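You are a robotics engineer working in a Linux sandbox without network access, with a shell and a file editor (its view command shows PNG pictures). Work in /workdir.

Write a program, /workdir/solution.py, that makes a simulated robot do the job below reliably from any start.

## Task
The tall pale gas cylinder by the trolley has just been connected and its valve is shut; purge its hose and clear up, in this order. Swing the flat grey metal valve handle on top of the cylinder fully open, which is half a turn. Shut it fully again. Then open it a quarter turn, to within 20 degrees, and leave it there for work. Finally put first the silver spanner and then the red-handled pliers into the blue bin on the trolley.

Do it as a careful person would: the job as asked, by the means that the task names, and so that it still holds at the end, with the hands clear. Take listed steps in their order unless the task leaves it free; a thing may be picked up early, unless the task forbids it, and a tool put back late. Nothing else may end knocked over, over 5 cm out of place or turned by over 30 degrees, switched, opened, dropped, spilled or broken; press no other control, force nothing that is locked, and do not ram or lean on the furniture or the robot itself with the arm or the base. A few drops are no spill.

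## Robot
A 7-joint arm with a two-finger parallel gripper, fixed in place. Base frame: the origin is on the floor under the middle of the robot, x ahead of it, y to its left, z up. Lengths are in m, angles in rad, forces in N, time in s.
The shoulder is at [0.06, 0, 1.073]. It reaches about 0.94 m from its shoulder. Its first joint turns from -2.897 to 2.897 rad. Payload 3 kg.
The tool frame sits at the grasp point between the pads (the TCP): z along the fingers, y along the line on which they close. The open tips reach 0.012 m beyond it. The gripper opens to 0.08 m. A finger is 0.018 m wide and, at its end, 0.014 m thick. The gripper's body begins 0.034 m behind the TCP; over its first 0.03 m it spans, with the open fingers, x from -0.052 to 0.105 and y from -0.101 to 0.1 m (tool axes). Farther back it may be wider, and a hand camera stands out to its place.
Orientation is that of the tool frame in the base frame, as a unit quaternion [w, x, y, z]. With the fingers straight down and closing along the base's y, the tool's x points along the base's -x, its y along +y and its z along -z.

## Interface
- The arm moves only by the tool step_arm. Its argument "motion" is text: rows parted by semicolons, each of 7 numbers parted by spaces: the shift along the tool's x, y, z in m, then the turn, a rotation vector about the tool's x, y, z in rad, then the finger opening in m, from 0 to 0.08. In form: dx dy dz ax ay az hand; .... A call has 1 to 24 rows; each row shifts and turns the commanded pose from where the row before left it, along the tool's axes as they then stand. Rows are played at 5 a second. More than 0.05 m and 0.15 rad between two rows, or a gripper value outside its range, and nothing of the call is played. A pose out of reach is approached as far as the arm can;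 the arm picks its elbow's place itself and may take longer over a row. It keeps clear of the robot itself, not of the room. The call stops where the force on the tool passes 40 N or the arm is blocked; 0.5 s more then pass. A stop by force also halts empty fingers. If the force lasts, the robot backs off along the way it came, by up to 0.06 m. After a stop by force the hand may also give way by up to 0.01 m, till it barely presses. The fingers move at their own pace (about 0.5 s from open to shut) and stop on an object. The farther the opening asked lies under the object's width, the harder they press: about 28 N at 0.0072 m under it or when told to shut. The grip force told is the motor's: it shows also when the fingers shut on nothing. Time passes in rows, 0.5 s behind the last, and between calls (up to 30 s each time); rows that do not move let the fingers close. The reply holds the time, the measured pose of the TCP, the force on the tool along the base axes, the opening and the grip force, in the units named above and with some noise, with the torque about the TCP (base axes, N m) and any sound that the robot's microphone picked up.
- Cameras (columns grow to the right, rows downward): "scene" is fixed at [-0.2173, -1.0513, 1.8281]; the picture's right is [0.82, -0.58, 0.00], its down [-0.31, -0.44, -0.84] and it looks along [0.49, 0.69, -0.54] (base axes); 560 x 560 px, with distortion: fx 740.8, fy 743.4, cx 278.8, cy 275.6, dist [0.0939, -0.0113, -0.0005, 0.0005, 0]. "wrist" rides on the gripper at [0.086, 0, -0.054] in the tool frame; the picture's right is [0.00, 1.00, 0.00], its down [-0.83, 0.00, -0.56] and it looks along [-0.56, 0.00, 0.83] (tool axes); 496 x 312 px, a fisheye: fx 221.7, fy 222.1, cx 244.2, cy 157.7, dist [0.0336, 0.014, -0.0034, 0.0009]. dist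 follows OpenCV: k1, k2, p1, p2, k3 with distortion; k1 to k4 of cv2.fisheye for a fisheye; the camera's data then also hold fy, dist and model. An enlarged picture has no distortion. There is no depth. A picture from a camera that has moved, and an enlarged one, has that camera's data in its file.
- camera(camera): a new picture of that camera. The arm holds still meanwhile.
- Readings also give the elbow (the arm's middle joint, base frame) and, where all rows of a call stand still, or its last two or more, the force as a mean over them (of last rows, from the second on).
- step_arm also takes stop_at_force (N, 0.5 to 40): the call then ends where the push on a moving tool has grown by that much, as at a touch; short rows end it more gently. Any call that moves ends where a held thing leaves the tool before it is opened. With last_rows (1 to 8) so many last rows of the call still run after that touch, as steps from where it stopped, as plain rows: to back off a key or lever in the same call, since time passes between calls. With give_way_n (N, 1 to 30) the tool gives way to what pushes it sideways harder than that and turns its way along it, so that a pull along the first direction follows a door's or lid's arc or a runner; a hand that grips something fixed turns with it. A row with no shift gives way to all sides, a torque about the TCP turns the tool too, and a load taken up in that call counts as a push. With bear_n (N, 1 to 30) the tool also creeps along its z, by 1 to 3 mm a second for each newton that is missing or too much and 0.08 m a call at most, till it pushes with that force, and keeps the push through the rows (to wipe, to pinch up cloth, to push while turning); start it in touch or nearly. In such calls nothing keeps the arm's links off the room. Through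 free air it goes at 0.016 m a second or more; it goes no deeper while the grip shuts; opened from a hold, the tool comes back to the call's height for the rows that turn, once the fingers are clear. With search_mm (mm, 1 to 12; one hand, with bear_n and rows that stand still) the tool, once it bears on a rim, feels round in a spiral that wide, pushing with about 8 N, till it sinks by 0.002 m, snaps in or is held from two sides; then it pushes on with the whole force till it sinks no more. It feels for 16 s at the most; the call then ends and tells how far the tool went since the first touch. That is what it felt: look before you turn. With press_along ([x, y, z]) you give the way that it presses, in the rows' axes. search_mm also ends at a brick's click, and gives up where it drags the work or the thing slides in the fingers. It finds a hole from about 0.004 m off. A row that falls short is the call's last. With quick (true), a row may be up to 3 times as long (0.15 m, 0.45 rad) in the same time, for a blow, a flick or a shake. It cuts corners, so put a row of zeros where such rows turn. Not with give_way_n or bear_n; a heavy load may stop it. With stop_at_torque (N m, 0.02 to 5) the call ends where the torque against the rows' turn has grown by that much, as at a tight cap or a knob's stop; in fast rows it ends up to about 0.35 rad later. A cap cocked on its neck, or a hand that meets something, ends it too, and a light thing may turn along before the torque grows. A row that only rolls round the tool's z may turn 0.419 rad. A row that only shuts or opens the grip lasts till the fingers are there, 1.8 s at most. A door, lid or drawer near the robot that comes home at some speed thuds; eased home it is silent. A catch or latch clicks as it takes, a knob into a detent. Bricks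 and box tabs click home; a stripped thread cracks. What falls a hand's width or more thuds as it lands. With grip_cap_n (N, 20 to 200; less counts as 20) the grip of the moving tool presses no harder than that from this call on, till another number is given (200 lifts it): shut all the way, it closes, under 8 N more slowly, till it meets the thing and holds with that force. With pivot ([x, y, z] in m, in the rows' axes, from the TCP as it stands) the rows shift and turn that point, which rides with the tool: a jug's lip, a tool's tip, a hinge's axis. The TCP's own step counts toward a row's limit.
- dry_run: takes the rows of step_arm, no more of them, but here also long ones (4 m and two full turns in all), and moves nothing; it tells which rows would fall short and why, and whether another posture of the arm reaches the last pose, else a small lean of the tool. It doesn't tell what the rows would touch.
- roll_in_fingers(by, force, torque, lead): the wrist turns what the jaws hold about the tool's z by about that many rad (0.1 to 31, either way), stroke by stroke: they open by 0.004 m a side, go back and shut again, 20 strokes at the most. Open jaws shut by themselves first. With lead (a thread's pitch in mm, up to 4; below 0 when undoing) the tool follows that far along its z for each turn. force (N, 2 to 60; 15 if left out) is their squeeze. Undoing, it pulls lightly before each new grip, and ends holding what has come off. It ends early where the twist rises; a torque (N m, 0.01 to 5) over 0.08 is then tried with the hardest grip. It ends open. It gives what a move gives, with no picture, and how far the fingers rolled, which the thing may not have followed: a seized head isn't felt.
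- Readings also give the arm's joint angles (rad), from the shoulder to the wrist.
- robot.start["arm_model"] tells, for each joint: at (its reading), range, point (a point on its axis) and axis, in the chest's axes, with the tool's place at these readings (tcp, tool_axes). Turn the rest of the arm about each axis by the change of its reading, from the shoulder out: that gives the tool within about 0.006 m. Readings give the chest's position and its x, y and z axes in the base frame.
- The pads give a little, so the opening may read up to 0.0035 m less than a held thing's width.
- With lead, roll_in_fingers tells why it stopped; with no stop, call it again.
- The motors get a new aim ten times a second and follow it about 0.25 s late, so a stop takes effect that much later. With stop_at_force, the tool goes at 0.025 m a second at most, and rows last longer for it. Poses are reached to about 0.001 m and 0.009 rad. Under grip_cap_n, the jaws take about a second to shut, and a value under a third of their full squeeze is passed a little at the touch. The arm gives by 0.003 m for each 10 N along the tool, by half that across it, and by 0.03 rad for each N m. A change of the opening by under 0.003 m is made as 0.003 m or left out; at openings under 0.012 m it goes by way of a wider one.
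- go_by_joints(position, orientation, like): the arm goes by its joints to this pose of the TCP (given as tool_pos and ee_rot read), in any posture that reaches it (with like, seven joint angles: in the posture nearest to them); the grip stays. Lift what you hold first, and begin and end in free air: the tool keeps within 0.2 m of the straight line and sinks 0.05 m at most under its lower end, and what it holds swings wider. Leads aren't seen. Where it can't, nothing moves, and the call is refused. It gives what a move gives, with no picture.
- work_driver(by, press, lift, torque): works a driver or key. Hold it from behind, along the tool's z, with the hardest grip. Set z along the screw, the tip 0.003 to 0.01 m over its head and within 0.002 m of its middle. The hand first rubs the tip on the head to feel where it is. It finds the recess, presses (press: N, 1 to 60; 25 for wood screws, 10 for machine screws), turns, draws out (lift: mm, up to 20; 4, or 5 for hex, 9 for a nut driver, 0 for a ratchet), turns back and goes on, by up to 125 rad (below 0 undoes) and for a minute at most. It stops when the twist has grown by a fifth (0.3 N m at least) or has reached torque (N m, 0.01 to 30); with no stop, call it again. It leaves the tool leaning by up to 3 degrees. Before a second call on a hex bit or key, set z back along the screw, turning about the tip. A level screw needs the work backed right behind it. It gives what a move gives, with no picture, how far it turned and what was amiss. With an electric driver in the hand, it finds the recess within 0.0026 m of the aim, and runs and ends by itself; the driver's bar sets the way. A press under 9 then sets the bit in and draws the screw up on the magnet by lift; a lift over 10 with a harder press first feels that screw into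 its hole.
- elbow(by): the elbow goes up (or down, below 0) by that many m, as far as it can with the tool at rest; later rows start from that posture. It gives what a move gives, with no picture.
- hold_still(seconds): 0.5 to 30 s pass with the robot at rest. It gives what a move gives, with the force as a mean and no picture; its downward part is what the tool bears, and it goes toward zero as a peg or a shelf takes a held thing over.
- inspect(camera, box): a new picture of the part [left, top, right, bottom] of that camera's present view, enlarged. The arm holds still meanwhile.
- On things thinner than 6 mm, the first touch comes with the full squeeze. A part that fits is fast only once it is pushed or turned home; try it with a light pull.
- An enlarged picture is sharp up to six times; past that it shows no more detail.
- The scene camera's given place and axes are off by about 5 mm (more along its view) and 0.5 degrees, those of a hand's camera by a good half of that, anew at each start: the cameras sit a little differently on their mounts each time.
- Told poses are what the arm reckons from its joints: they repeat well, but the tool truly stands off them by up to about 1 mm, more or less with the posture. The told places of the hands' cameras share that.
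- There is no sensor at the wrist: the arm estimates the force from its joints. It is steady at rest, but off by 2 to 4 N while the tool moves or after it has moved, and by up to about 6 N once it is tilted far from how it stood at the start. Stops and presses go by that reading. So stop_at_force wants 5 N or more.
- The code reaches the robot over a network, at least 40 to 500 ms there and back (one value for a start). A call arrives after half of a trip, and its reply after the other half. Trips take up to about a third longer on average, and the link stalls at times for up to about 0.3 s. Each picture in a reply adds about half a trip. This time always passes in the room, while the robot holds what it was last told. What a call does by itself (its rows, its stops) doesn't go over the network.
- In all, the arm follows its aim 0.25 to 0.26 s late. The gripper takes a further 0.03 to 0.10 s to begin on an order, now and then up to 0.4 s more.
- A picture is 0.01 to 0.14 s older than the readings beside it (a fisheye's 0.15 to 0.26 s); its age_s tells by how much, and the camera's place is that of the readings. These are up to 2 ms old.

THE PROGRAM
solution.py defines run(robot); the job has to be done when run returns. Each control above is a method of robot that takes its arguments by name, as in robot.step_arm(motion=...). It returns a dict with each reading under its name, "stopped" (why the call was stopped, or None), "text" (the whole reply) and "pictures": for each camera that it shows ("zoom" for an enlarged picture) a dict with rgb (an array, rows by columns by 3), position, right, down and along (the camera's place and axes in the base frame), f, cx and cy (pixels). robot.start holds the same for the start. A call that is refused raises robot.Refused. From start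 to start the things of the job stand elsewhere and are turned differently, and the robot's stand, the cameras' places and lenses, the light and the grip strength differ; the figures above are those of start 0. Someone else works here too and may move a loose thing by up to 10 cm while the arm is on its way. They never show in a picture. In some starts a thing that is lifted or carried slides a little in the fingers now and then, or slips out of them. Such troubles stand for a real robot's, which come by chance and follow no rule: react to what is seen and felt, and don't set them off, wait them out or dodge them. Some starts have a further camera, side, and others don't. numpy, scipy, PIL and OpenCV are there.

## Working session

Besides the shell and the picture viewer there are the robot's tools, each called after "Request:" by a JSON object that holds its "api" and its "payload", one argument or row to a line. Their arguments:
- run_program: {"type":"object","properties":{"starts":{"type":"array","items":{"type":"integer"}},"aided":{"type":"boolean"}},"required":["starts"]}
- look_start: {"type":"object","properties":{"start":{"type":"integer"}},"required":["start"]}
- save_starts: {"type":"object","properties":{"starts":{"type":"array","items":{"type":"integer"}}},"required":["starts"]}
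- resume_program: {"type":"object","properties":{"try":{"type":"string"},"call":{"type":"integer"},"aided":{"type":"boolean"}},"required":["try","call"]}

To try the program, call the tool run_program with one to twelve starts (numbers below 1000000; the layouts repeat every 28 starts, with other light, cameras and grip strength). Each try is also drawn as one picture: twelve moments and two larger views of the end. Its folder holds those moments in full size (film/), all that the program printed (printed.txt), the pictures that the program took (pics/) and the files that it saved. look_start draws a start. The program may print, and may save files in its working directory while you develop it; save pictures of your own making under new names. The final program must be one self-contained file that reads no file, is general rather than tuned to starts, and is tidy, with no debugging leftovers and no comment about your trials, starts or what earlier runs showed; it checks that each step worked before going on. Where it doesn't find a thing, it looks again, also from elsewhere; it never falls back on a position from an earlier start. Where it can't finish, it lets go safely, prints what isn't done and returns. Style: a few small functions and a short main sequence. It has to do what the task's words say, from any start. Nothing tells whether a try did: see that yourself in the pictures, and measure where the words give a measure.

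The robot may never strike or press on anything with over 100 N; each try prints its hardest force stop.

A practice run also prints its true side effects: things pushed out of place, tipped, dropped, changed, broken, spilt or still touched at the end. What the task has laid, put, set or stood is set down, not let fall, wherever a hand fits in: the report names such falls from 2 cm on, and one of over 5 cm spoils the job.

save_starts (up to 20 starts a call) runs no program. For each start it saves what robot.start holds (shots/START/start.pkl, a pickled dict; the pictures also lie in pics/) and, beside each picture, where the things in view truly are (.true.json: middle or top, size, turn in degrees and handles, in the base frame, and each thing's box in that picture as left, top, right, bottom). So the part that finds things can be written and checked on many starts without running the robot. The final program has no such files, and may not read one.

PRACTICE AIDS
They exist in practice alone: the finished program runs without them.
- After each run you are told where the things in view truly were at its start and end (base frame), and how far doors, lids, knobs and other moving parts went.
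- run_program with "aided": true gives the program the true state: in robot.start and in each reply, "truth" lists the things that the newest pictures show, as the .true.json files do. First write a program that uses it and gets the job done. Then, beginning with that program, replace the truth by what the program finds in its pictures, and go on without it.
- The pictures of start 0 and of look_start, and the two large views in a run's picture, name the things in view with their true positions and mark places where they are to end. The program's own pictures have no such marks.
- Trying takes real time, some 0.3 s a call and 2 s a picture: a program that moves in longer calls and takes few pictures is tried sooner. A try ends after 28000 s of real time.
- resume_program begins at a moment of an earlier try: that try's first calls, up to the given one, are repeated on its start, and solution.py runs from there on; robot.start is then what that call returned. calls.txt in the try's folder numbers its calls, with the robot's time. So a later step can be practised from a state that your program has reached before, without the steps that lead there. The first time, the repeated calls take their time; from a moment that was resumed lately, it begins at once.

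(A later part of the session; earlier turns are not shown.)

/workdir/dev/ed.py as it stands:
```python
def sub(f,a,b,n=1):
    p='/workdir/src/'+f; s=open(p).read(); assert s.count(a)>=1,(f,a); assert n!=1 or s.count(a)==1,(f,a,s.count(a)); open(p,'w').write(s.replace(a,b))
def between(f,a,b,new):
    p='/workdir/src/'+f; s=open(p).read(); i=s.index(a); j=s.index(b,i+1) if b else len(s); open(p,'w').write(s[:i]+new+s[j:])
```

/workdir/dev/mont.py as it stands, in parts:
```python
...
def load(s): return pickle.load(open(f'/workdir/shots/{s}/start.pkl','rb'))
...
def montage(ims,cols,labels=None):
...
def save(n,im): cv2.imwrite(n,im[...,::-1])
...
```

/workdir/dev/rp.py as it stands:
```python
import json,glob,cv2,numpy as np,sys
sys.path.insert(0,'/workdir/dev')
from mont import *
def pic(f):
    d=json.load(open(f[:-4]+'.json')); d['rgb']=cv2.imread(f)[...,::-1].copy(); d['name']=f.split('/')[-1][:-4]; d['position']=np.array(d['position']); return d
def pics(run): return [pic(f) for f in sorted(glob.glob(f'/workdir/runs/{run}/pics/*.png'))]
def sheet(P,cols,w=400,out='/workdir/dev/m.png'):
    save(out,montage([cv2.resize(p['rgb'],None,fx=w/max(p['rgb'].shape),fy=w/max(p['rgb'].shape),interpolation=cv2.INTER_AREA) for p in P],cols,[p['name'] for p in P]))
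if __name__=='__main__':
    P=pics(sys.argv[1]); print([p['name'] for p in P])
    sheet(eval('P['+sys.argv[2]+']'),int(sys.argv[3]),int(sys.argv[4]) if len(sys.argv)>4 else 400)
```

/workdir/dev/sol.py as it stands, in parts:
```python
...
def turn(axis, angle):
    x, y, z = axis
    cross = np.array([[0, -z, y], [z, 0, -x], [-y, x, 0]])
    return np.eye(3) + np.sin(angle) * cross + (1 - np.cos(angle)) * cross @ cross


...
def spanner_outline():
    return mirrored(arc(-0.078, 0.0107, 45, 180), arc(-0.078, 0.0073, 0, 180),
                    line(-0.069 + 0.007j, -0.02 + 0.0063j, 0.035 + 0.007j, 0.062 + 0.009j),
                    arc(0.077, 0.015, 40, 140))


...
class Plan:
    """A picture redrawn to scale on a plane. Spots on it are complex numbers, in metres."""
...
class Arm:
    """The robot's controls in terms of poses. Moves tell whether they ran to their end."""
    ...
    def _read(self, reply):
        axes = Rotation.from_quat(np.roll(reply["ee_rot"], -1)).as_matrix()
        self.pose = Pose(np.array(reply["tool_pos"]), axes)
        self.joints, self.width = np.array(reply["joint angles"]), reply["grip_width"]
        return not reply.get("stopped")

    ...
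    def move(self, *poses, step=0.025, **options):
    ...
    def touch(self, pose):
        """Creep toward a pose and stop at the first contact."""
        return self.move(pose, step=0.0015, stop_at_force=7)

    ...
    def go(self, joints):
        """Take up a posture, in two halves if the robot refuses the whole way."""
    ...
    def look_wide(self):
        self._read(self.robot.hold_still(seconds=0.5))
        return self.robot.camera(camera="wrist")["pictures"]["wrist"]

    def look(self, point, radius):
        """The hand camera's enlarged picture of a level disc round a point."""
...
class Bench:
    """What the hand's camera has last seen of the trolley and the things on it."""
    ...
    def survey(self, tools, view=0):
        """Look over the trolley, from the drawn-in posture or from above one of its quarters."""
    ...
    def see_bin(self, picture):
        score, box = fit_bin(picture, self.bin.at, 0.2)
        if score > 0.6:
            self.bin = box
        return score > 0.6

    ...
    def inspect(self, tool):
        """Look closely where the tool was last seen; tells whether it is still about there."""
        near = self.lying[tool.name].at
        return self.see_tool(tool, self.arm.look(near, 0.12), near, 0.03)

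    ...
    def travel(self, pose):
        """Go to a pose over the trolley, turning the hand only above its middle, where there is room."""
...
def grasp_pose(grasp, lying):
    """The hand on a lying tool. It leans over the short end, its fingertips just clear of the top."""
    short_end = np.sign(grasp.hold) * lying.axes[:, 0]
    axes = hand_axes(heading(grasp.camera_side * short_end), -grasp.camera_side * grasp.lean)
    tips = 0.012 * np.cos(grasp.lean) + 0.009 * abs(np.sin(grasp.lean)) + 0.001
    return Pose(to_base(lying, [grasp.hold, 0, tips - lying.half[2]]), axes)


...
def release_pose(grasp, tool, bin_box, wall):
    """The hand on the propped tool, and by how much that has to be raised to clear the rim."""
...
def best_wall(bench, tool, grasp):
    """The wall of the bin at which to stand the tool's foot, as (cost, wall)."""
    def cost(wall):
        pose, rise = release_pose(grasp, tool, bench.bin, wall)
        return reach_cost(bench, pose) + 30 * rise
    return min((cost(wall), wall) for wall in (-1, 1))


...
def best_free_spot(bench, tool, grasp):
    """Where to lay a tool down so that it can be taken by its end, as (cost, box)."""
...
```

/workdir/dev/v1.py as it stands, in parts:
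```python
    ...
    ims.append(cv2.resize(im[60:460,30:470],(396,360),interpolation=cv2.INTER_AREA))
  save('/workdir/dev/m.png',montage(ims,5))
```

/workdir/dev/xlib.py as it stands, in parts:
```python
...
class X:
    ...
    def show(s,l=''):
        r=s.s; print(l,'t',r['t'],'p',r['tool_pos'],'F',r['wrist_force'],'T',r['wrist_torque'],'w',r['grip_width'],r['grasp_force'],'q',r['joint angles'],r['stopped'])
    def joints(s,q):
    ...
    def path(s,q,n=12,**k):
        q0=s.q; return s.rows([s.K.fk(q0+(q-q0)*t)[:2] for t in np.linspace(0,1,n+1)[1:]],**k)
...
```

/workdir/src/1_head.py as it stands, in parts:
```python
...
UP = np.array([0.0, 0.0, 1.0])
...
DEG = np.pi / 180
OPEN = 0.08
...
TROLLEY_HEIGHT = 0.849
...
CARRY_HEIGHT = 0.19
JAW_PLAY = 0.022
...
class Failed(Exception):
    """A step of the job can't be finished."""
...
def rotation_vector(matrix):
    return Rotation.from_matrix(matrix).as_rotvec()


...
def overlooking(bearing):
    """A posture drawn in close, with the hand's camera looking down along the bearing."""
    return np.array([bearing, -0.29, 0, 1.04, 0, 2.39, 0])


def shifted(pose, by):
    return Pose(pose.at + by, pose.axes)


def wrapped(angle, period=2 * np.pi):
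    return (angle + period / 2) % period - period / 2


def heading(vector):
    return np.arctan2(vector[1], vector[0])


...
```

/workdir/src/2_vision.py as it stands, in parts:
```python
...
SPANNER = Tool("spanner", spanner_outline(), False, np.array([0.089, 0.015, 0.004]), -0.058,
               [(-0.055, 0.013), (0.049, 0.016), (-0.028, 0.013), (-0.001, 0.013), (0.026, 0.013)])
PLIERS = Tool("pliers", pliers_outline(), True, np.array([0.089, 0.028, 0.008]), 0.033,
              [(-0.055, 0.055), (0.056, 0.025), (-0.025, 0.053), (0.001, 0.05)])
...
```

```bash
cd /workdir && cat > src/6_tools.py <<'E'


# ---------------------------------------------------------------- the tools

def holding(arm, grasp):
    return abs(arm.width - grasp.width) < 0.003 + 0.3 * grasp.width


def rise(arm):
    """Lift the hand straight up to the height at which things are carried."""
    lift = max(0.0, TROLLEY_HEIGHT + CARRY_HEIGHT - arm.pose.at[2])
    arm.move(shifted(arm.pose, lift * UP), step=0.015)


def pick_up(bench, tool, grasp):
    """Take the tool, watching it on the way down; tells whether the hand has come up with it."""
    arm = bench.arm
    pose = grasp_pose(grasp, bench.lying[tool.name])
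    arm.grip(OPEN)
    bench.travel(shifted(pose, CARRY_HEIGHT * UP))
    for height in (0.13, 0.05):
        planned = pose
        if not (arm.move(shifted(pose, height * UP), step=0.005, stop_at_force=12) and bench.inspect(tool)):
            return False
        pose = grasp_pose(grasp, bench.lying[tool.name])
        if not close(pose, planned, 0.025):
            return False
    arm.grip(grasp.width + JAW_PLAY)
    arm.move(shifted(pose, 0.035 * UP), step=0.005, stop_at_force=12)
    arm.touch(shifted(pose, -0.004 * UP))
    if not close(arm.pose, shifted(pose, -0.002 * UP), 0.005):
        return False
    arm.move(shifted(arm.pose, 0.0015 * UP))
    arm.grip(0.0)
    if holding(arm, grasp):
        rise(arm)
    return holding(arm, grasp)


def lay_down(bench, grasp, spot):
    arm, pose = bench.arm, grasp_pose(grasp, spot)
    bench.travel(shifted(pose, CARRY_HEIGHT * UP))
    arm.move(shifted(pose, 0.03 * UP), step=0.005, stop_at_force=12)
    arm.touch(pose)
    arm.grip(grasp.width + JAW_PLAY)


def prop_in_bin(bench, tool, grasp):
    """Stand the held tool in the bin; tells whether it was still held when it got there."""
    arm, wall = bench.arm, best_wall(bench, tool, grasp)[1]
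    pose = release_pose(grasp, tool, bench.bin, wall)[0]
    bench.travel(shifted(pose, 0.16 * UP))
    for _ in range(3):
        planned = pose
        bench.see_bin(arm.look(bench.bin.at, 0.24))
        pose = release_pose(grasp, tool, bench.bin, wall)[0]
        entry = shifted(pose, -0.025 * wall * bench.bin.axes[:, 0])
        arm.move(shifted(entry, 0.15 * UP))
        if close(pose, planned, 0.02):
            break
    if not holding(arm, grasp):
        return False
    arm.move(shifted(entry, 0.06 * UP), step=0.005, stop_at_force=10) and arm.touch(pose)
    held = holding(arm, grasp)
    arm.grip(arm.width + 0.012)
    return held


def stow(bench, tool, others):
    arm, view = bench.arm, 0
    for _ in range(10):
        bench.survey([tool] + others, view)
        if tool.name not in bench.lying:
            view = (view + 1) % 5
            continue
        view, lying = 0, bench.lying[tool.name]
        (cost, grasp), (free_cost, free_grasp) = (best(bench, tool, lying) for best in (best_end_grasp, best_free_grasp))
        done = False
        if cost < free_cost + 0.6:
            done = pick_up(bench, tool, grasp) and prop_in_bin(bench, tool, grasp)
        else:
            spot = best_free_spot(bench, tool, free_grasp)[1]
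            if pick_up(bench, tool, free_grasp):
                lay_down(bench, free_grasp, spot)
        if not arm.opening:
            arm.grip(min(OPEN, arm.width + 0.012))
        rise(arm)
        if done:
            return
    raise Failed(f"the {tool.name} can't be got into the bin")
E
python3 - <<'E'
import sys; sys.path.insert(0,'/workdir/dev')
from ed import *
sub('1_head.py','def wrapped','''def close(pose, other, distance):
    """Whether two poses agree within a distance; a radian of turn counts as 0.1 m."""
    spin = rotation_vector(pose.axes.T @ other.axes)
    return np.linalg.norm([*(pose.at - other.at), *(0.1 * spin)]) < distance


def wrapped''')
E
cat > dev/dbg.py <<'E'


np.set_printoptions(precision=3, suppress=True, linewidth=200)
def logged(owner, name, fmt):
    f = owner[name] if isinstance(owner, dict) else getattr(owner, name)
    def g(*a, **k):
        r = f(*a, **k); t = fmt(r, *a)
        if t is not None: print(name, t)
        return r
    if isinstance(owner, dict): owner[name] = g
    else: setattr(owner, name, g)
import sys, io, pickle
TRUTH = {}
class Spy:
    def __init__(s, r): s.r = r; s.n = 0; s.start = r.start; s.Refused = r.Refused; s.log = []
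    def __getattr__(s, k):
        def f(**kw):
            s.n += 1
            try: r = getattr(s.r, k)(**kw)
            except s.r.Refused as e:
                print('!REFUSED', s.n, k, e); raise
            for t in r.get('truth', []): TRUTH[t['name']] = t
            s.log.append((s.n, k, {a: b for a, b in r.items() if a != 'pictures'}))
            if r.get('stopped'): print('stop', s.n, str(r['stopped'])[:70], r['tool_pos'], r['wrist_force'])
            extra = {a: b for a, b in r.items() if 'sound' in a or 'heard' in a}
            if extra: print('!', s.n, extra)
            return r
        return f
def tr(name):
    t = TRUTH.get(name)
    return '' if not t else 'true %s y%s t%s %s' % (t['centre'], t['yaw'], t['tilt'], t['foot_top_z'])
def ps(p): return '%s y%.0f' % (p.at, heading(p.axes[:, 0]) / DEG)
def gs(g): return '(%.3f %d %.0f)' % (g.hold, g.camera_side, g.lean / DEG)
logged(globals(), 'fit_tool', lambda r, plan, tool, *a: '#%d %s %.2f %s %s' % (SPY.n, tool.name, r[0], ps(r[1]), tr(tool.name)))
logged(globals(), 'fit_bin', lambda r, *a: '#%d %.2f %s %s' % (SPY.n, r[0], ps(r[1]), tr('parts bin')))
logged(globals(), 'find_clutter', lambda r, *a: [b.at for b in r])
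logged(globals(), 'pick_up', lambda r, b, t, g: '! #%d %s %s %s w%.4f' % (SPY.n, t.name, gs(g), r, b.arm.width))
logged(globals(), 'prop_in_bin', lambda r, b, t, g: '! #%d %s %s' % (SPY.n, t.name, r))
logged(globals(), 'lay_down', lambda r, b, g, s: '! #%d %s' % (SPY.n, ps(s)))
def debug(body):
    def run(robot):
        global SPY
        SPY = Spy(robot); out = sys.stdout; sys.stdout = buf = io.StringIO()
        try: body(SPY)
        finally:
            sys.stdout = out; open('log.txt', 'w').write(buf.getvalue()); pickle.dump(SPY.log, open('log.pkl', 'wb'))
            print('; '.join(l for l in buf.getvalue().split('\n') if '!' in l or 'Not done' in l))
    return run
E
cat > dev/t3.py <<'E'
_grip = Arm.grip
def grip(self, opening, **k):
    if self.opening == 0 and self.pose.at[2] < 1.1:
        self.look_wide(); print('before release #%d' % SPY.n, ps(self.pose), tr('spanner'), tr('pliers'))
    return _grip(self, opening, **k)
Arm.grip = grip
logged(Bench, 'see_bin', lambda r, b, *a: None if b.arm.opening else '%s %s %s' % (ps(b.arm.pose), tr('spanner'), tr('pliers')))
@debug
def run(robot):
    arm = Arm(robot); bench = Bench(arm)
    for t, o in ((SPANNER, [PLIERS]), (PLIERS, [])):
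        stow(bench, t, o); arm.look(bench.bin.at, .16); arm.go(overlooking(bench.bearing)); arm.look(bench.bin.at, .16)
    print('!', tr('spanner'), tr('pliers'))
E
dev/build.sh dev/dbg.py dev/t3.py
```

```text
(no output)
```

Request:
{"api": "run_program", "payload": {
  "starts": [2,5,8,18],
  "aided": true
}}

```text
start 2: the program ran to its end; ended at 277 s after 136 calls; force stops 0; side effects: none; picture: runs/013_start2/film.png
truly, at the start (base frame, m): gas cylinder valve middle [0.526, -0.385, 1.391], turned to 0.0 degrees (shut 0.0, open 180.0); spanner middle [0.446, 0.378, 0.853], turned 137.0 degrees; parts bin middle [0.301, 0.596, 0.911], turned 106.0 degrees; pliers middle [0.436, 0.274, 0.857], turned 140.0 degrees
truly, at the end (base frame, m): gas cylinder valve middle [0.526, -0.385, 1.391], turned to 0.0 degrees (shut 0.0, open 180.0); spanner middle [0.354, 0.609, 0.909], turned 107.0 degrees; parts bin middle [0.301, 0.596, 0.911], turned 105.0 degrees; pliers middle [0.267, 0.582, 0.913], turned -75.0 degrees
truly, parts that move: gas cylinder valve turns from 0 (shut) to 180 (open) degrees: 0 at the start, 0 to 0 on the way, 0 at the end
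pick_up ! #20 spanner (0.049 -1 32) False w0.0801; pick_up ! #45 spanner (0.026 -1 0) True w0.0135; lay_down ! #54 [0.069 0.497 0.853] y45; pick_up ! #79 spanner (-0.055 1 20) True w0.0117; prop_in_bin ! #91 spanner True; pick_up ! #118 pliers (0.056 1 12) True w0.0237; prop_in_bin ! #130 pliers True; ! true [0.354, 0.609, 0.909] y107.0 t40 [0.849, 0.969] true [0.267, 0.582, 0.913] y-75.0 t42 [0.849, 0.976]

start 5: the program ran to its end; ended at 234 s after 117 calls; force stops 0; side effects: none; picture: runs/013_start5/film.png
truly, at the start (base frame, m): gas cylinder valve middle [0.703, -0.42, 1.391], turned to 0.0 degrees (shut 0.0, open 180.0); spanner middle [0.43, 0.088, 0.853], turned -130.0 degrees; parts bin middle [0.429, 0.401, 0.911], turned -76.0 degrees; pliers middle [0.622, 0.169, 0.857], turned 121.0 degrees
truly, at the end (base frame, m): gas cylinder valve middle [0.703, -0.42, 1.391], turned to 0.0 degrees (shut 0.0, open 180.0); spanner middle [0.365, 0.394, 0.909], turned -77.0 degrees; parts bin middle [0.428, 0.406, 0.911], turned -78.0 degrees; pliers middle [0.471, 0.413, 0.909], turned 103.0 degrees
truly, parts that move: gas cylinder valve turns from 0 (shut) to 180 (open) degrees: 0 at the start, 0 to 0 on the way, 0 at the end
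pick_up ! #27 spanner (-0.055 -1 32) True w0.0125; prop_in_bin ! #39 spanner True; pick_up ! #67 pliers (0.001 1 -10) True w0.0477; lay_down ! #76 [0.398 0.668 0.857] y45; pick_up ! #99 pliers (-0.055 1 12) True w0.0546; prop_in_bin ! #111 pliers True; ! true [0.365, 0.394, 0.909] y-77.0 t40 [0.849, 0.969] true [0.471, 0.413, 0.909] y103.0 t38 [0.85, 0.968]

start 8: the program ran to its end; ended at 268 s after 119 calls; force stops 0; side effects: none; picture: runs/013_start8/film.png
truly, at the start (base frame, m): gas cylinder valve middle [0.632, -0.42, 1.391], turned to 0.0 degrees (shut 0.0, open 180.0); spanner middle [0.704, 0.257, 0.853], turned -29.0 degrees; parts bin middle [0.412, 0.64, 0.911], turned -109.0 degrees; pliers middle [0.313, 0.344, 0.857], turned 101.0 degrees
truly, at the end (base frame, m): gas cylinder valve middle [0.632, -0.42, 1.391], turned to 0.0 degrees (shut 0.0, open 180.0); spanner middle [0.36, 0.659, 0.909], turned -109.0 degrees; parts bin middle [0.412, 0.64, 0.911], turned -109.0 degrees; pliers middle [0.432, 0.636, 0.909], turned -108.0 degrees
truly, parts that move: gas cylinder valve turns from 0 (shut) to 180 (open) degrees: 0 at the start, 0 to 0 on the way, 0 at the end
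pick_up ! #27 spanner (0.026 -1 -20) True w0.0137; lay_down ! #36 [0.487 0.361 0.853] y0; pick_up ! #61 spanner (-0.055 1 12) True w0.0120; prop_in_bin ! #73 spanner True; pick_up ! #101 pliers (-0.055 1 20) True w0.0544; prop_in_bin ! #113 pliers True; ! true [0.36, 0.659, 0.909] y-109.0 t40 [0.849, 0.969] true [0.432, 0.636, 0.909] y-108.0 t37 [0.85, 0.968]

start 18: the program crashed; ended at 358 s after 173 calls; force stops 0; side effects: spanner was let fall 4 cm into its place; picture: runs/013_start18/film.png
truly, at the start (base frame, m): gas cylinder valve middle [0.703, -0.42, 1.391], turned to 0.0 degrees (shut 0.0, open 180.0); spanner middle [0.591, 0.187, 0.853], turned -52.0 degrees; parts bin middle [0.285, 0.383, 0.911], turned -155.0 degrees; pliers middle [0.474, 0.115, 0.857], turned -39.0 degrees
truly, at the end (base frame, m): gas cylinder valve middle [0.703, -0.42, 1.391], turned to 0.0 degrees (shut 0.0, open 180.0); spanner middle [0.498, 0.435, 0.853], turned 84.0 degrees; parts bin middle [0.285, 0.383, 0.911], turned -155.0 degrees; pliers middle [0.474, 0.115, 0.857], turned -39.0 degrees; tape measure middle [0.626, 0.23, 0.882], turned 135.0 degrees
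truly, parts that move: gas cylinder valve turns from 0 (shut) to 180 (open) degrees: 0 at the start, 0 to 0 on the way, 0 at the end
pick_up ! #27 spanner (0.049 -1 10) False w0.0000; pick_up ! #55 spanner (-0.001 1 -10) True w0.0126; lay_down ! #64 [0.524 0.466 0.853] y90; pick_up ! #90 spanner (-0.055 1 12) False w0.0800; pick_up ! #113 spanner (-0.055 -1 32) False w0.0800; pick_up ! #136 spanner (0.049 -1 32) False w0.0800; pick_up ! #169 spanner (0.049 -1 32) False w0.0000
Traceback (most recent call last):
  File "solution.py", line 927, in run
    try: body(SPY)
         ~~~~^^^^^
  File "solution.py", line 943, in run
    stow(bench, t, o); arm.look(bench.bin.at, .16); arm.go(overlooking(bench.bearing)); arm.look(bench.bin.at, .16)
    ~~~~^^^^^^^^^^^^^
  File "solution.py", line 883, in stow
    raise Failed(f"the {tool.name} can't be got into the bin")
<run_path>.Failed: the spanner can't be got into the bin
```

```bash
cd /workdir; cut -c1-150 runs/013_start18/log.txt | grep -v 'pliers 0\|fit_bin\|clutter'; echo; head -14 runs/013_start2/log.txt | cut -c1-150; python3 dev/rp.py 013_start18 2:27 5 380
```

```text
fit_tool #6 spanner 0.52 [0.583 0.192 0.853] y125 true [0.591, 0.187, 0.853] y-52.0 t1 [0.847, 0.858]
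fit_tool #8 spanner 0.58 [0.591 0.187 0.853] y-54 true [0.591, 0.187, 0.853] y-52.0 t1 [0.847, 0.858]
fit_tool #17 spanner 0.57 [0.591 0.185 0.853] y-53 true [0.591, 0.187, 0.853] y-52.0 t1 [0.847, 0.858]
fit_tool #20 spanner 0.68 [0.591 0.186 0.853] y-53 true [0.591, 0.187, 0.853] y-52.0 t1 [0.847, 0.858]
stop 27 stopped in row 10: the held thing left the tool; the commanded pose is [0.6202, 0.1471, 0.9951] [-2.3, 0.2, 1.2]
pick_up ! #27 spanner (0.049 -1 10) False w0.0000
before release #29 [0.62  0.147 0.995] y127 true [0.621, 0.146, 0.853] y-52.0 t1 [0.847, 0.858] true [0.474, 0.115, 0.857] y-39.0 t1 [0.847, 0.866]
fit_tool #34 spanner 0.46 [0.618 0.145 0.853] y125 true [0.621, 0.146, 0.853] y-52.0 t1 [0.847, 0.858]
fit_tool #36 spanner 0.51 [0.618 0.151 0.853] y-51 true [0.621, 0.146, 0.853] y-52.0 t1 [0.847, 0.858]
fit_tool #45 spanner 0.61 [0.623 0.144 0.853] y-52 true [0.621, 0.146, 0.853] y-52.0 t1 [0.847, 0.858]
fit_tool #48 spanner 0.60 [0.623 0.145 0.853] y-51 true [0.621, 0.146, 0.853] y-52.0 t1 [0.847, 0.858]
stop 52 stopped in row 2: the force on the tool changed by as much as was aske [0.6233, 0.1458, 0.8632] [-0.8, -2.0, 1.4]
pick_up ! #55 spanner (-0.001 1 -10) True w0.0126
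before release #63 [0.524 0.465 0.864] y-90 true [0.523, 0.464, 0.853] y90.0 t1 [0.847, 0.858] true [0.474, 0.115, 0.857] y-39.0 t1 [0.847, 0.866]
lay_down ! #64 [0.524 0.466 0.853] y90
fit_tool #68 spanner 0.42 [0.249 0.097 0.853] y-32 true [0.523, 0.464, 0.853] y90.0 t1 [0.847, 0.858]
fit_tool #70 spanner 0.27 [0.248 0.098 0.853] y-32 true [0.523, 0.464, 0.853] y90.0 t1 [0.847, 0.858]
fit_tool #76 spanner 0.43 [0.526 0.482 0.853] y88 true [0.523, 0.464, 0.853] y90.0 t1 [0.847, 0.858]
fit_tool #78 spanner 0.57 [0.523 0.467 0.853] y91 true [0.523, 0.464, 0.853] y90.0 t1 [0.847, 0.858]
fit_tool #87 spanner 0.69 [0.523 0.469 0.853] y90 true [0.523, 0.464, 0.853] y90.0 t1 [0.847, 0.858]
fit_tool #90 spanner 0.18 [0.491 0.471 0.853] y82 true [0.483, 0.417, 0.853] y90.0 t1 [0.847, 0.858]
pick_up ! #90 spanner (-0.055 1 12) False w0.0800
fit_tool #94 spanner 0.45 [0.248 0.097 0.853] y-32 true [0.483, 0.417, 0.853] y90.0 t1 [0.847, 0.858]
fit_tool #96 spanner 0.28 [0.247 0.098 0.853] y-32 true [0.483, 0.417, 0.853] y90.0 t1 [0.847, 0.858]
fit_tool #102 spanner 0.52 [0.484 0.418 0.853] y89 true [0.483, 0.417, 0.853] y90.0 t1 [0.847, 0.858]
fit_tool #104 spanner 0.44 [0.477 0.414 0.853] y-90 true [0.483, 0.417, 0.853] y90.0 t1 [0.847, 0.858]
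fit_tool #113 spanner 0.37 [0.482 0.417 0.853] y90 true [0.483, 0.417, 0.853] y90.0 t1 [0.847, 0.858]
pick_up ! #113 spanner (-0.055 -1 32) False w0.0800
fit_tool #117 spanner 0.44 [0.248 0.097 0.853] y-32 true [0.483, 0.417, 0.853] y90.0 t1 [0.847, 0.858]
fit_tool #119 spanner 0.27 [0.247 0.098 0.853] y-32 true [0.483, 0.417, 0.853] y90.0 t1 [0.847, 0.858]
fit_tool #125 spanner 0.52 [0.484 0.418 0.853] y89 true [0.483, 0.417, 0.853] y90.0 t1 [0.847, 0.858]
fit_tool #127 spanner 0.44 [0.484 0.419 0.853] y90 true [0.483, 0.417, 0.853] y90.0 t1 [0.847, 0.858]
fit_tool #136 spanner 0.37 [0.482 0.415 0.853] y-91 true [0.483, 0.417, 0.853] y90.0 t1 [0.847, 0.858]
pick_up ! #136 spanner (0.049 -1 32) False w0.0800
fit_tool #140 spanner 0.44 [0.248 0.097 0.853] y-32 true [0.483, 0.417, 0.853] y90.0 t1 [0.847, 0.858]
fit_tool #142 spanner 0.26 [0.246 0.101 0.853] y144 true [0.483, 0.417, 0.853] y90.0 t1 [0.847, 0.858]
fit_tool #148 spanner 0.48 [0.483 0.42  0.853] y87 true [0.483, 0.417, 0.853] y90.0 t1 [0.847, 0.858]
fit_tool #150 spanner 0.43 [0.483 0.419 0.853] y90 true [0.483, 0.417, 0.853] y90.0 t1 [0.847, 0.858]
fit_tool #159 spanner 0.39 [0.482 0.414 0.853] y90 true [0.483, 0.417, 0.853] y90.0 t1 [0.847, 0.858]
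fit_tool #162 spanner 0.47 [0.482 0.418 0.853] y90 true [0.483, 0.417, 0.853] y90.0 t1 [0.847, 0.858]
stop 166 stopped in row 3: the force on the tool changed by as much as was aske [0.4828, 0.4676, 0.8646] [-2.1, -0.4, 0.8]
stop 169 stopped in row 6: the held thing left the tool; the commanded pose is  [0.483, 0.4677, 0.9486] [-0.4, -0.3, 1.1]
pick_up ! #169 spanner (0.049 -1 32) False w0.0000
before release #171 [0.483 0.468 0.949] y-91 true [0.498, 0.435, 0.853] y84.0 t1 [0.847, 0.858] true [0.474, 0.115, 0.857] y-39.0 t1 [0.847, 0.866]

fit_bin #3 0.95 [0.299 0.598 0.911] y105 true [0.301, 0.596, 0.911] y106.0 t0 [0.849, 0.974]
fit_bin #6 0.95 [0.301 0.6   0.911] y106 true [0.301, 0.596, 0.911] y106.0 t0 [0.849, 0.974]
find_clutter [array([0.545, 0.355, 0.883])]
fit_tool #6 spanner 0.70 [0.447 0.38  0.853] y138 true [0.446, 0.378, 0.853] y137.0 t1 [0.847, 0.858]
fit_tool #8 spanner 0.69 [0.444 0.382 0.853] y138 true [0.446, 0.378, 0.853] y137.0 t1 [0.847, 0.858]
fit_tool #8 pliers 0.65 [0.427 0.272 0.857] y139 true [0.436, 0.274, 0.857] y140.0 t1 [0.847, 0.866]
fit_tool #10 pliers 0.66 [0.428 0.272 0.857] y140 true [0.436, 0.274, 0.857] y140.0 t1 [0.847, 0.866]
fit_tool #17 spanner 0.61 [0.445 0.378 0.853] y136 true [0.446, 0.378, 0.853] y137.0 t1 [0.847, 0.858]
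fit_tool #20 spanner 0.37 [0.444 0.398 0.853] y91 true [0.39, 0.375, 0.853] y137.0 t1 [0.847, 0.858]
pick_up ! #20 spanner (0.049 -1 32) False w0.0801
fit_bin #24 0.95 [0.301 0.6   0.911] y106 true [0.301, 0.596, 0.911] y105.0 t0 [0.849, 0.974]
find_clutter [array([0.545, 0.355, 0.883])]
fit_tool #24 spanner 0.67 [0.391 0.377 0.853] y138 true [0.39, 0.375, 0.853] y137.0 t1 [0.847, 0.858]
fit_tool #26 spanner 0.70 [0.388 0.379 0.853] y137 true [0.39, 0.375, 0.853] y137.0 t1 [0.847, 0.858]
['000_scene', '000_side', '000_wrist', '003_wrist', '007_zoom', '010_zoom', '012_zoom', '022_zoom', '026_zoom', '037_wrist', '043_zoom', '046_zoom', '048_zoom', '058_zoom', '062_zoom', '082_wrist', '088_zoom', '090_zoom', '093_zoom', '097_wrist', '100_zoom', '102_zoom', '111_zoom', '114_zoom', '119_zoom', '121_zoom', '124_zoom', '128_wrist', '131_zoom', '133_zoom', '141_zoom', '146_zoom', '148_zoom', '150_zoom', '155_wrist', '157_zoom', '159_zoom', '167_zoom', '172_zoom', '174_zoom', '176_zoom', '181_wrist', '183_zoom', '185_zoom', '193_zoom', '196_zoom', '206_wrist']
```

View /workdir/dev/m.png

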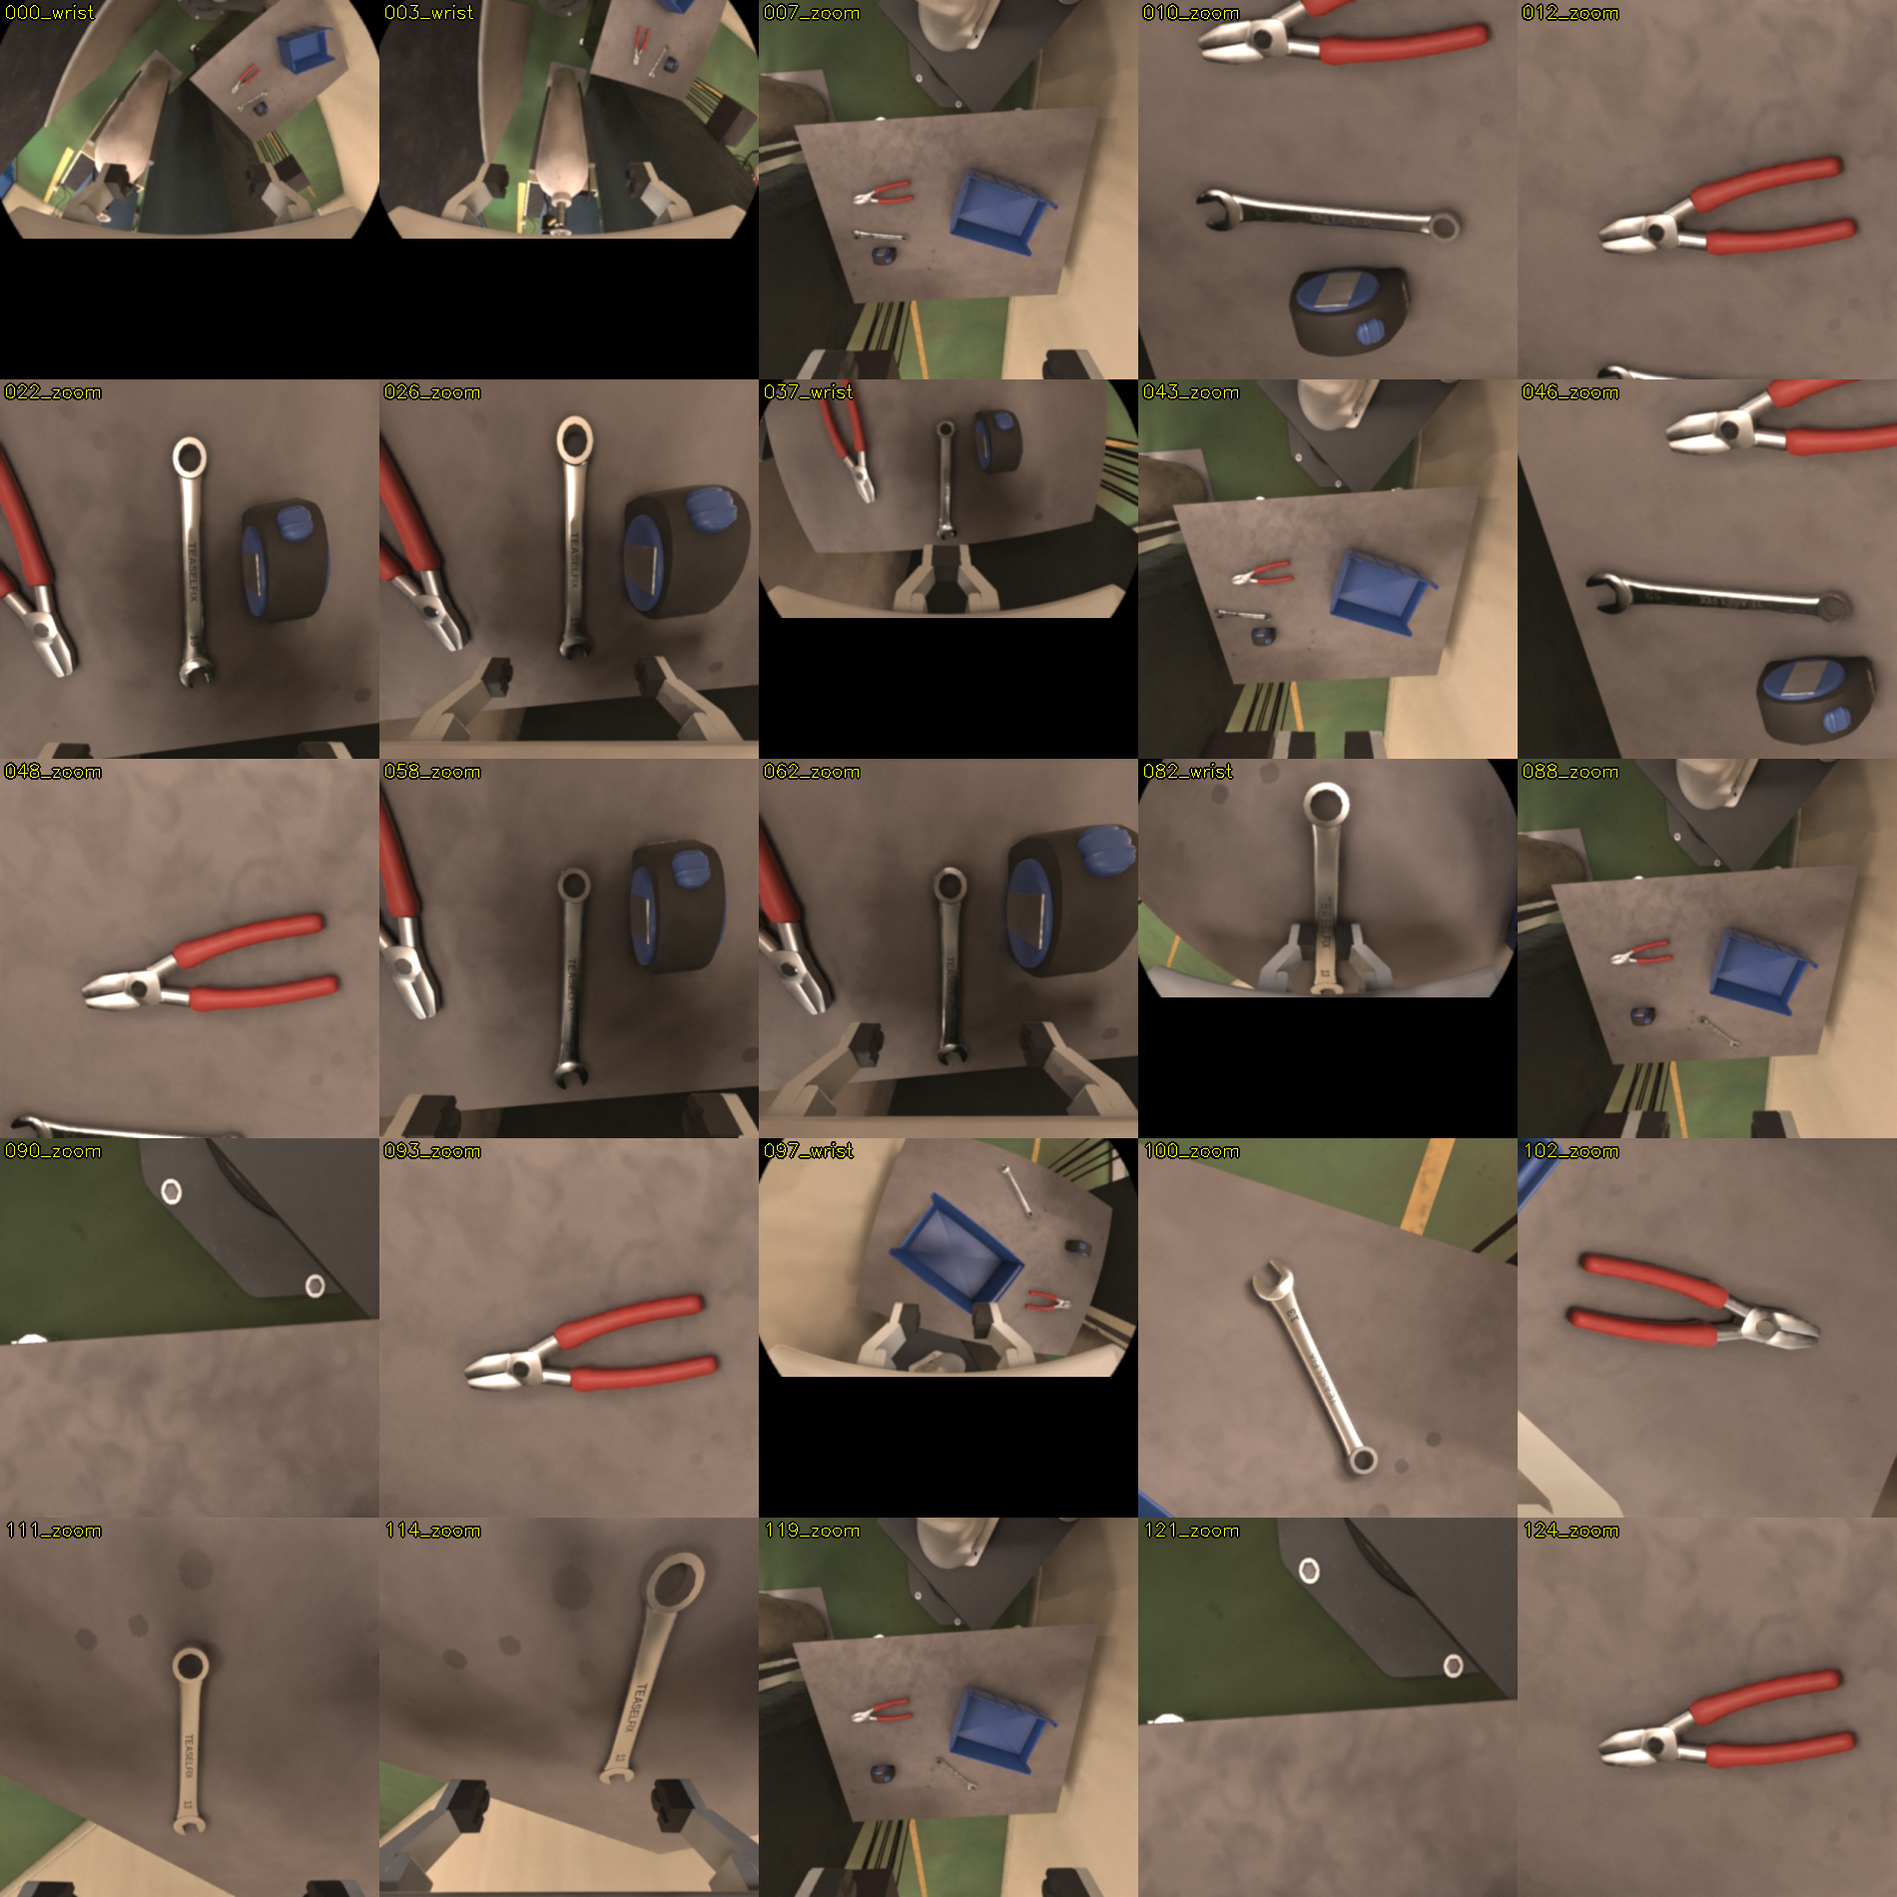

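```bash
cd /workdir/dev && python3 - <<'E'
from rp import *
from sol import *
import pickle
for s in (2,5,8,18):
    L=pickle.load(open(f'/workdir/runs/013_start{s}/log.pkl','rb'))
    print(s,sorted({round(r['grasp_force']) for n,k,r in L if 'grasp_force' in r}))
for n,k,r in L:
    if n in (24,25,26,27,166,168,169): print(n,r['tool_pos'],r['wrist_force'],r['grip_width'],r['grasp_force'],r['stopped'])
print(L[26][2]['text'][:900])
P={p['name'][:3]:p for p in pics('013_start18')}
ims=[]
for k,c,y in (('111',[.523,.469],90),('100',[.523,.467],91),('022',[.591,.185],-52.5),('058',[.623,.144],-52)):
    pl=Plan(P[k],[*c,.853],.1,.0002,turn(UP,y*DEG)); im=pl.rgb.clip(0,255).astype(np.uint8)
    for z in spanner_outline()[0]/pl.step+pl.middle*(1+1j): cv2.circle(im,(int(z.real),int(z.imag)),1,(0,255,0))
    for x in range(0,1001,50): im[400:410,x]=255; im[590:600,x]=255
    ims.append(cv2.resize(im[400:600],None,fx=1.5,fy=1.5))
save('m.png',montage(ims,1))
E
```

```text
2 [0, 44, 45, 46]
5 [0, 25, 26, 27]
8 [0, 1, 27, 28, 29]
18 [0, 23, 24, 25, 33, 34]
24 [0.6205, 0.1474, 0.8631] [-2.9, -1.1, 4.9] 0.0382 0.0 None
25 [0.6202, 0.1475, 0.8631] [-0.2, -1.3, 3.5] 0.0384 0.1 None
26 [0.6203, 0.1476, 0.8632] [-1.3, -0.8, 4.6] 0.0174 33.8 None
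27 [0.6202, 0.1471, 0.9951] [-2.3, 0.2, 1.2] 0.0 23.0 stopped in row 10: the held thing left the tool; the commanded pose is now the measured one
166 [0.4828, 0.4676, 0.8646] [-2.1, -0.4, 0.8] 0.0384 0.1 stopped in row 3: the force on the tool changed by as much as was asked; the commanded pose now lies on the row's line, as far along as the tool got
168 [0.4827, 0.4678, 0.8657] [-2.0, 0.2, 0.6] 0.0164 33.6 None
169 [0.483, 0.4677, 0.9486] [-0.4, -0.3, 1.1] 0.0 24.2 stopped in row 6: the held thing left the tool; the commanded pose is now the measured one
t: 56.1
tool_pos: [0.6202, 0.1471, 0.9951]
ee_rot: [-0.077, 0.442, 0.893, 0.039]
wrist_force: [-2.3, 0.2, 1.2]
wrist_torque: [0.05, -0.19, -0.04]
grip_width: 0.0
grasp_force: 23.0
joint angles: [0.215, 0.209, 0.0, 1.988, 0.185, 1.023, 1.033]
elbow: [0.2031, 0.031, 1.3649]
joints allow a turn about the tool's z of: [1.047, -4.712]
chest position: [-0.0001, -0.0, 1.073]
chest axes: [[1.0, 0.0, 0.0], [0.0, 1.0, 0.0], [0.0, 0.0, 1.0]]
stopped in row 10: the held thing left the tool; the commanded pose is now the measured one
```

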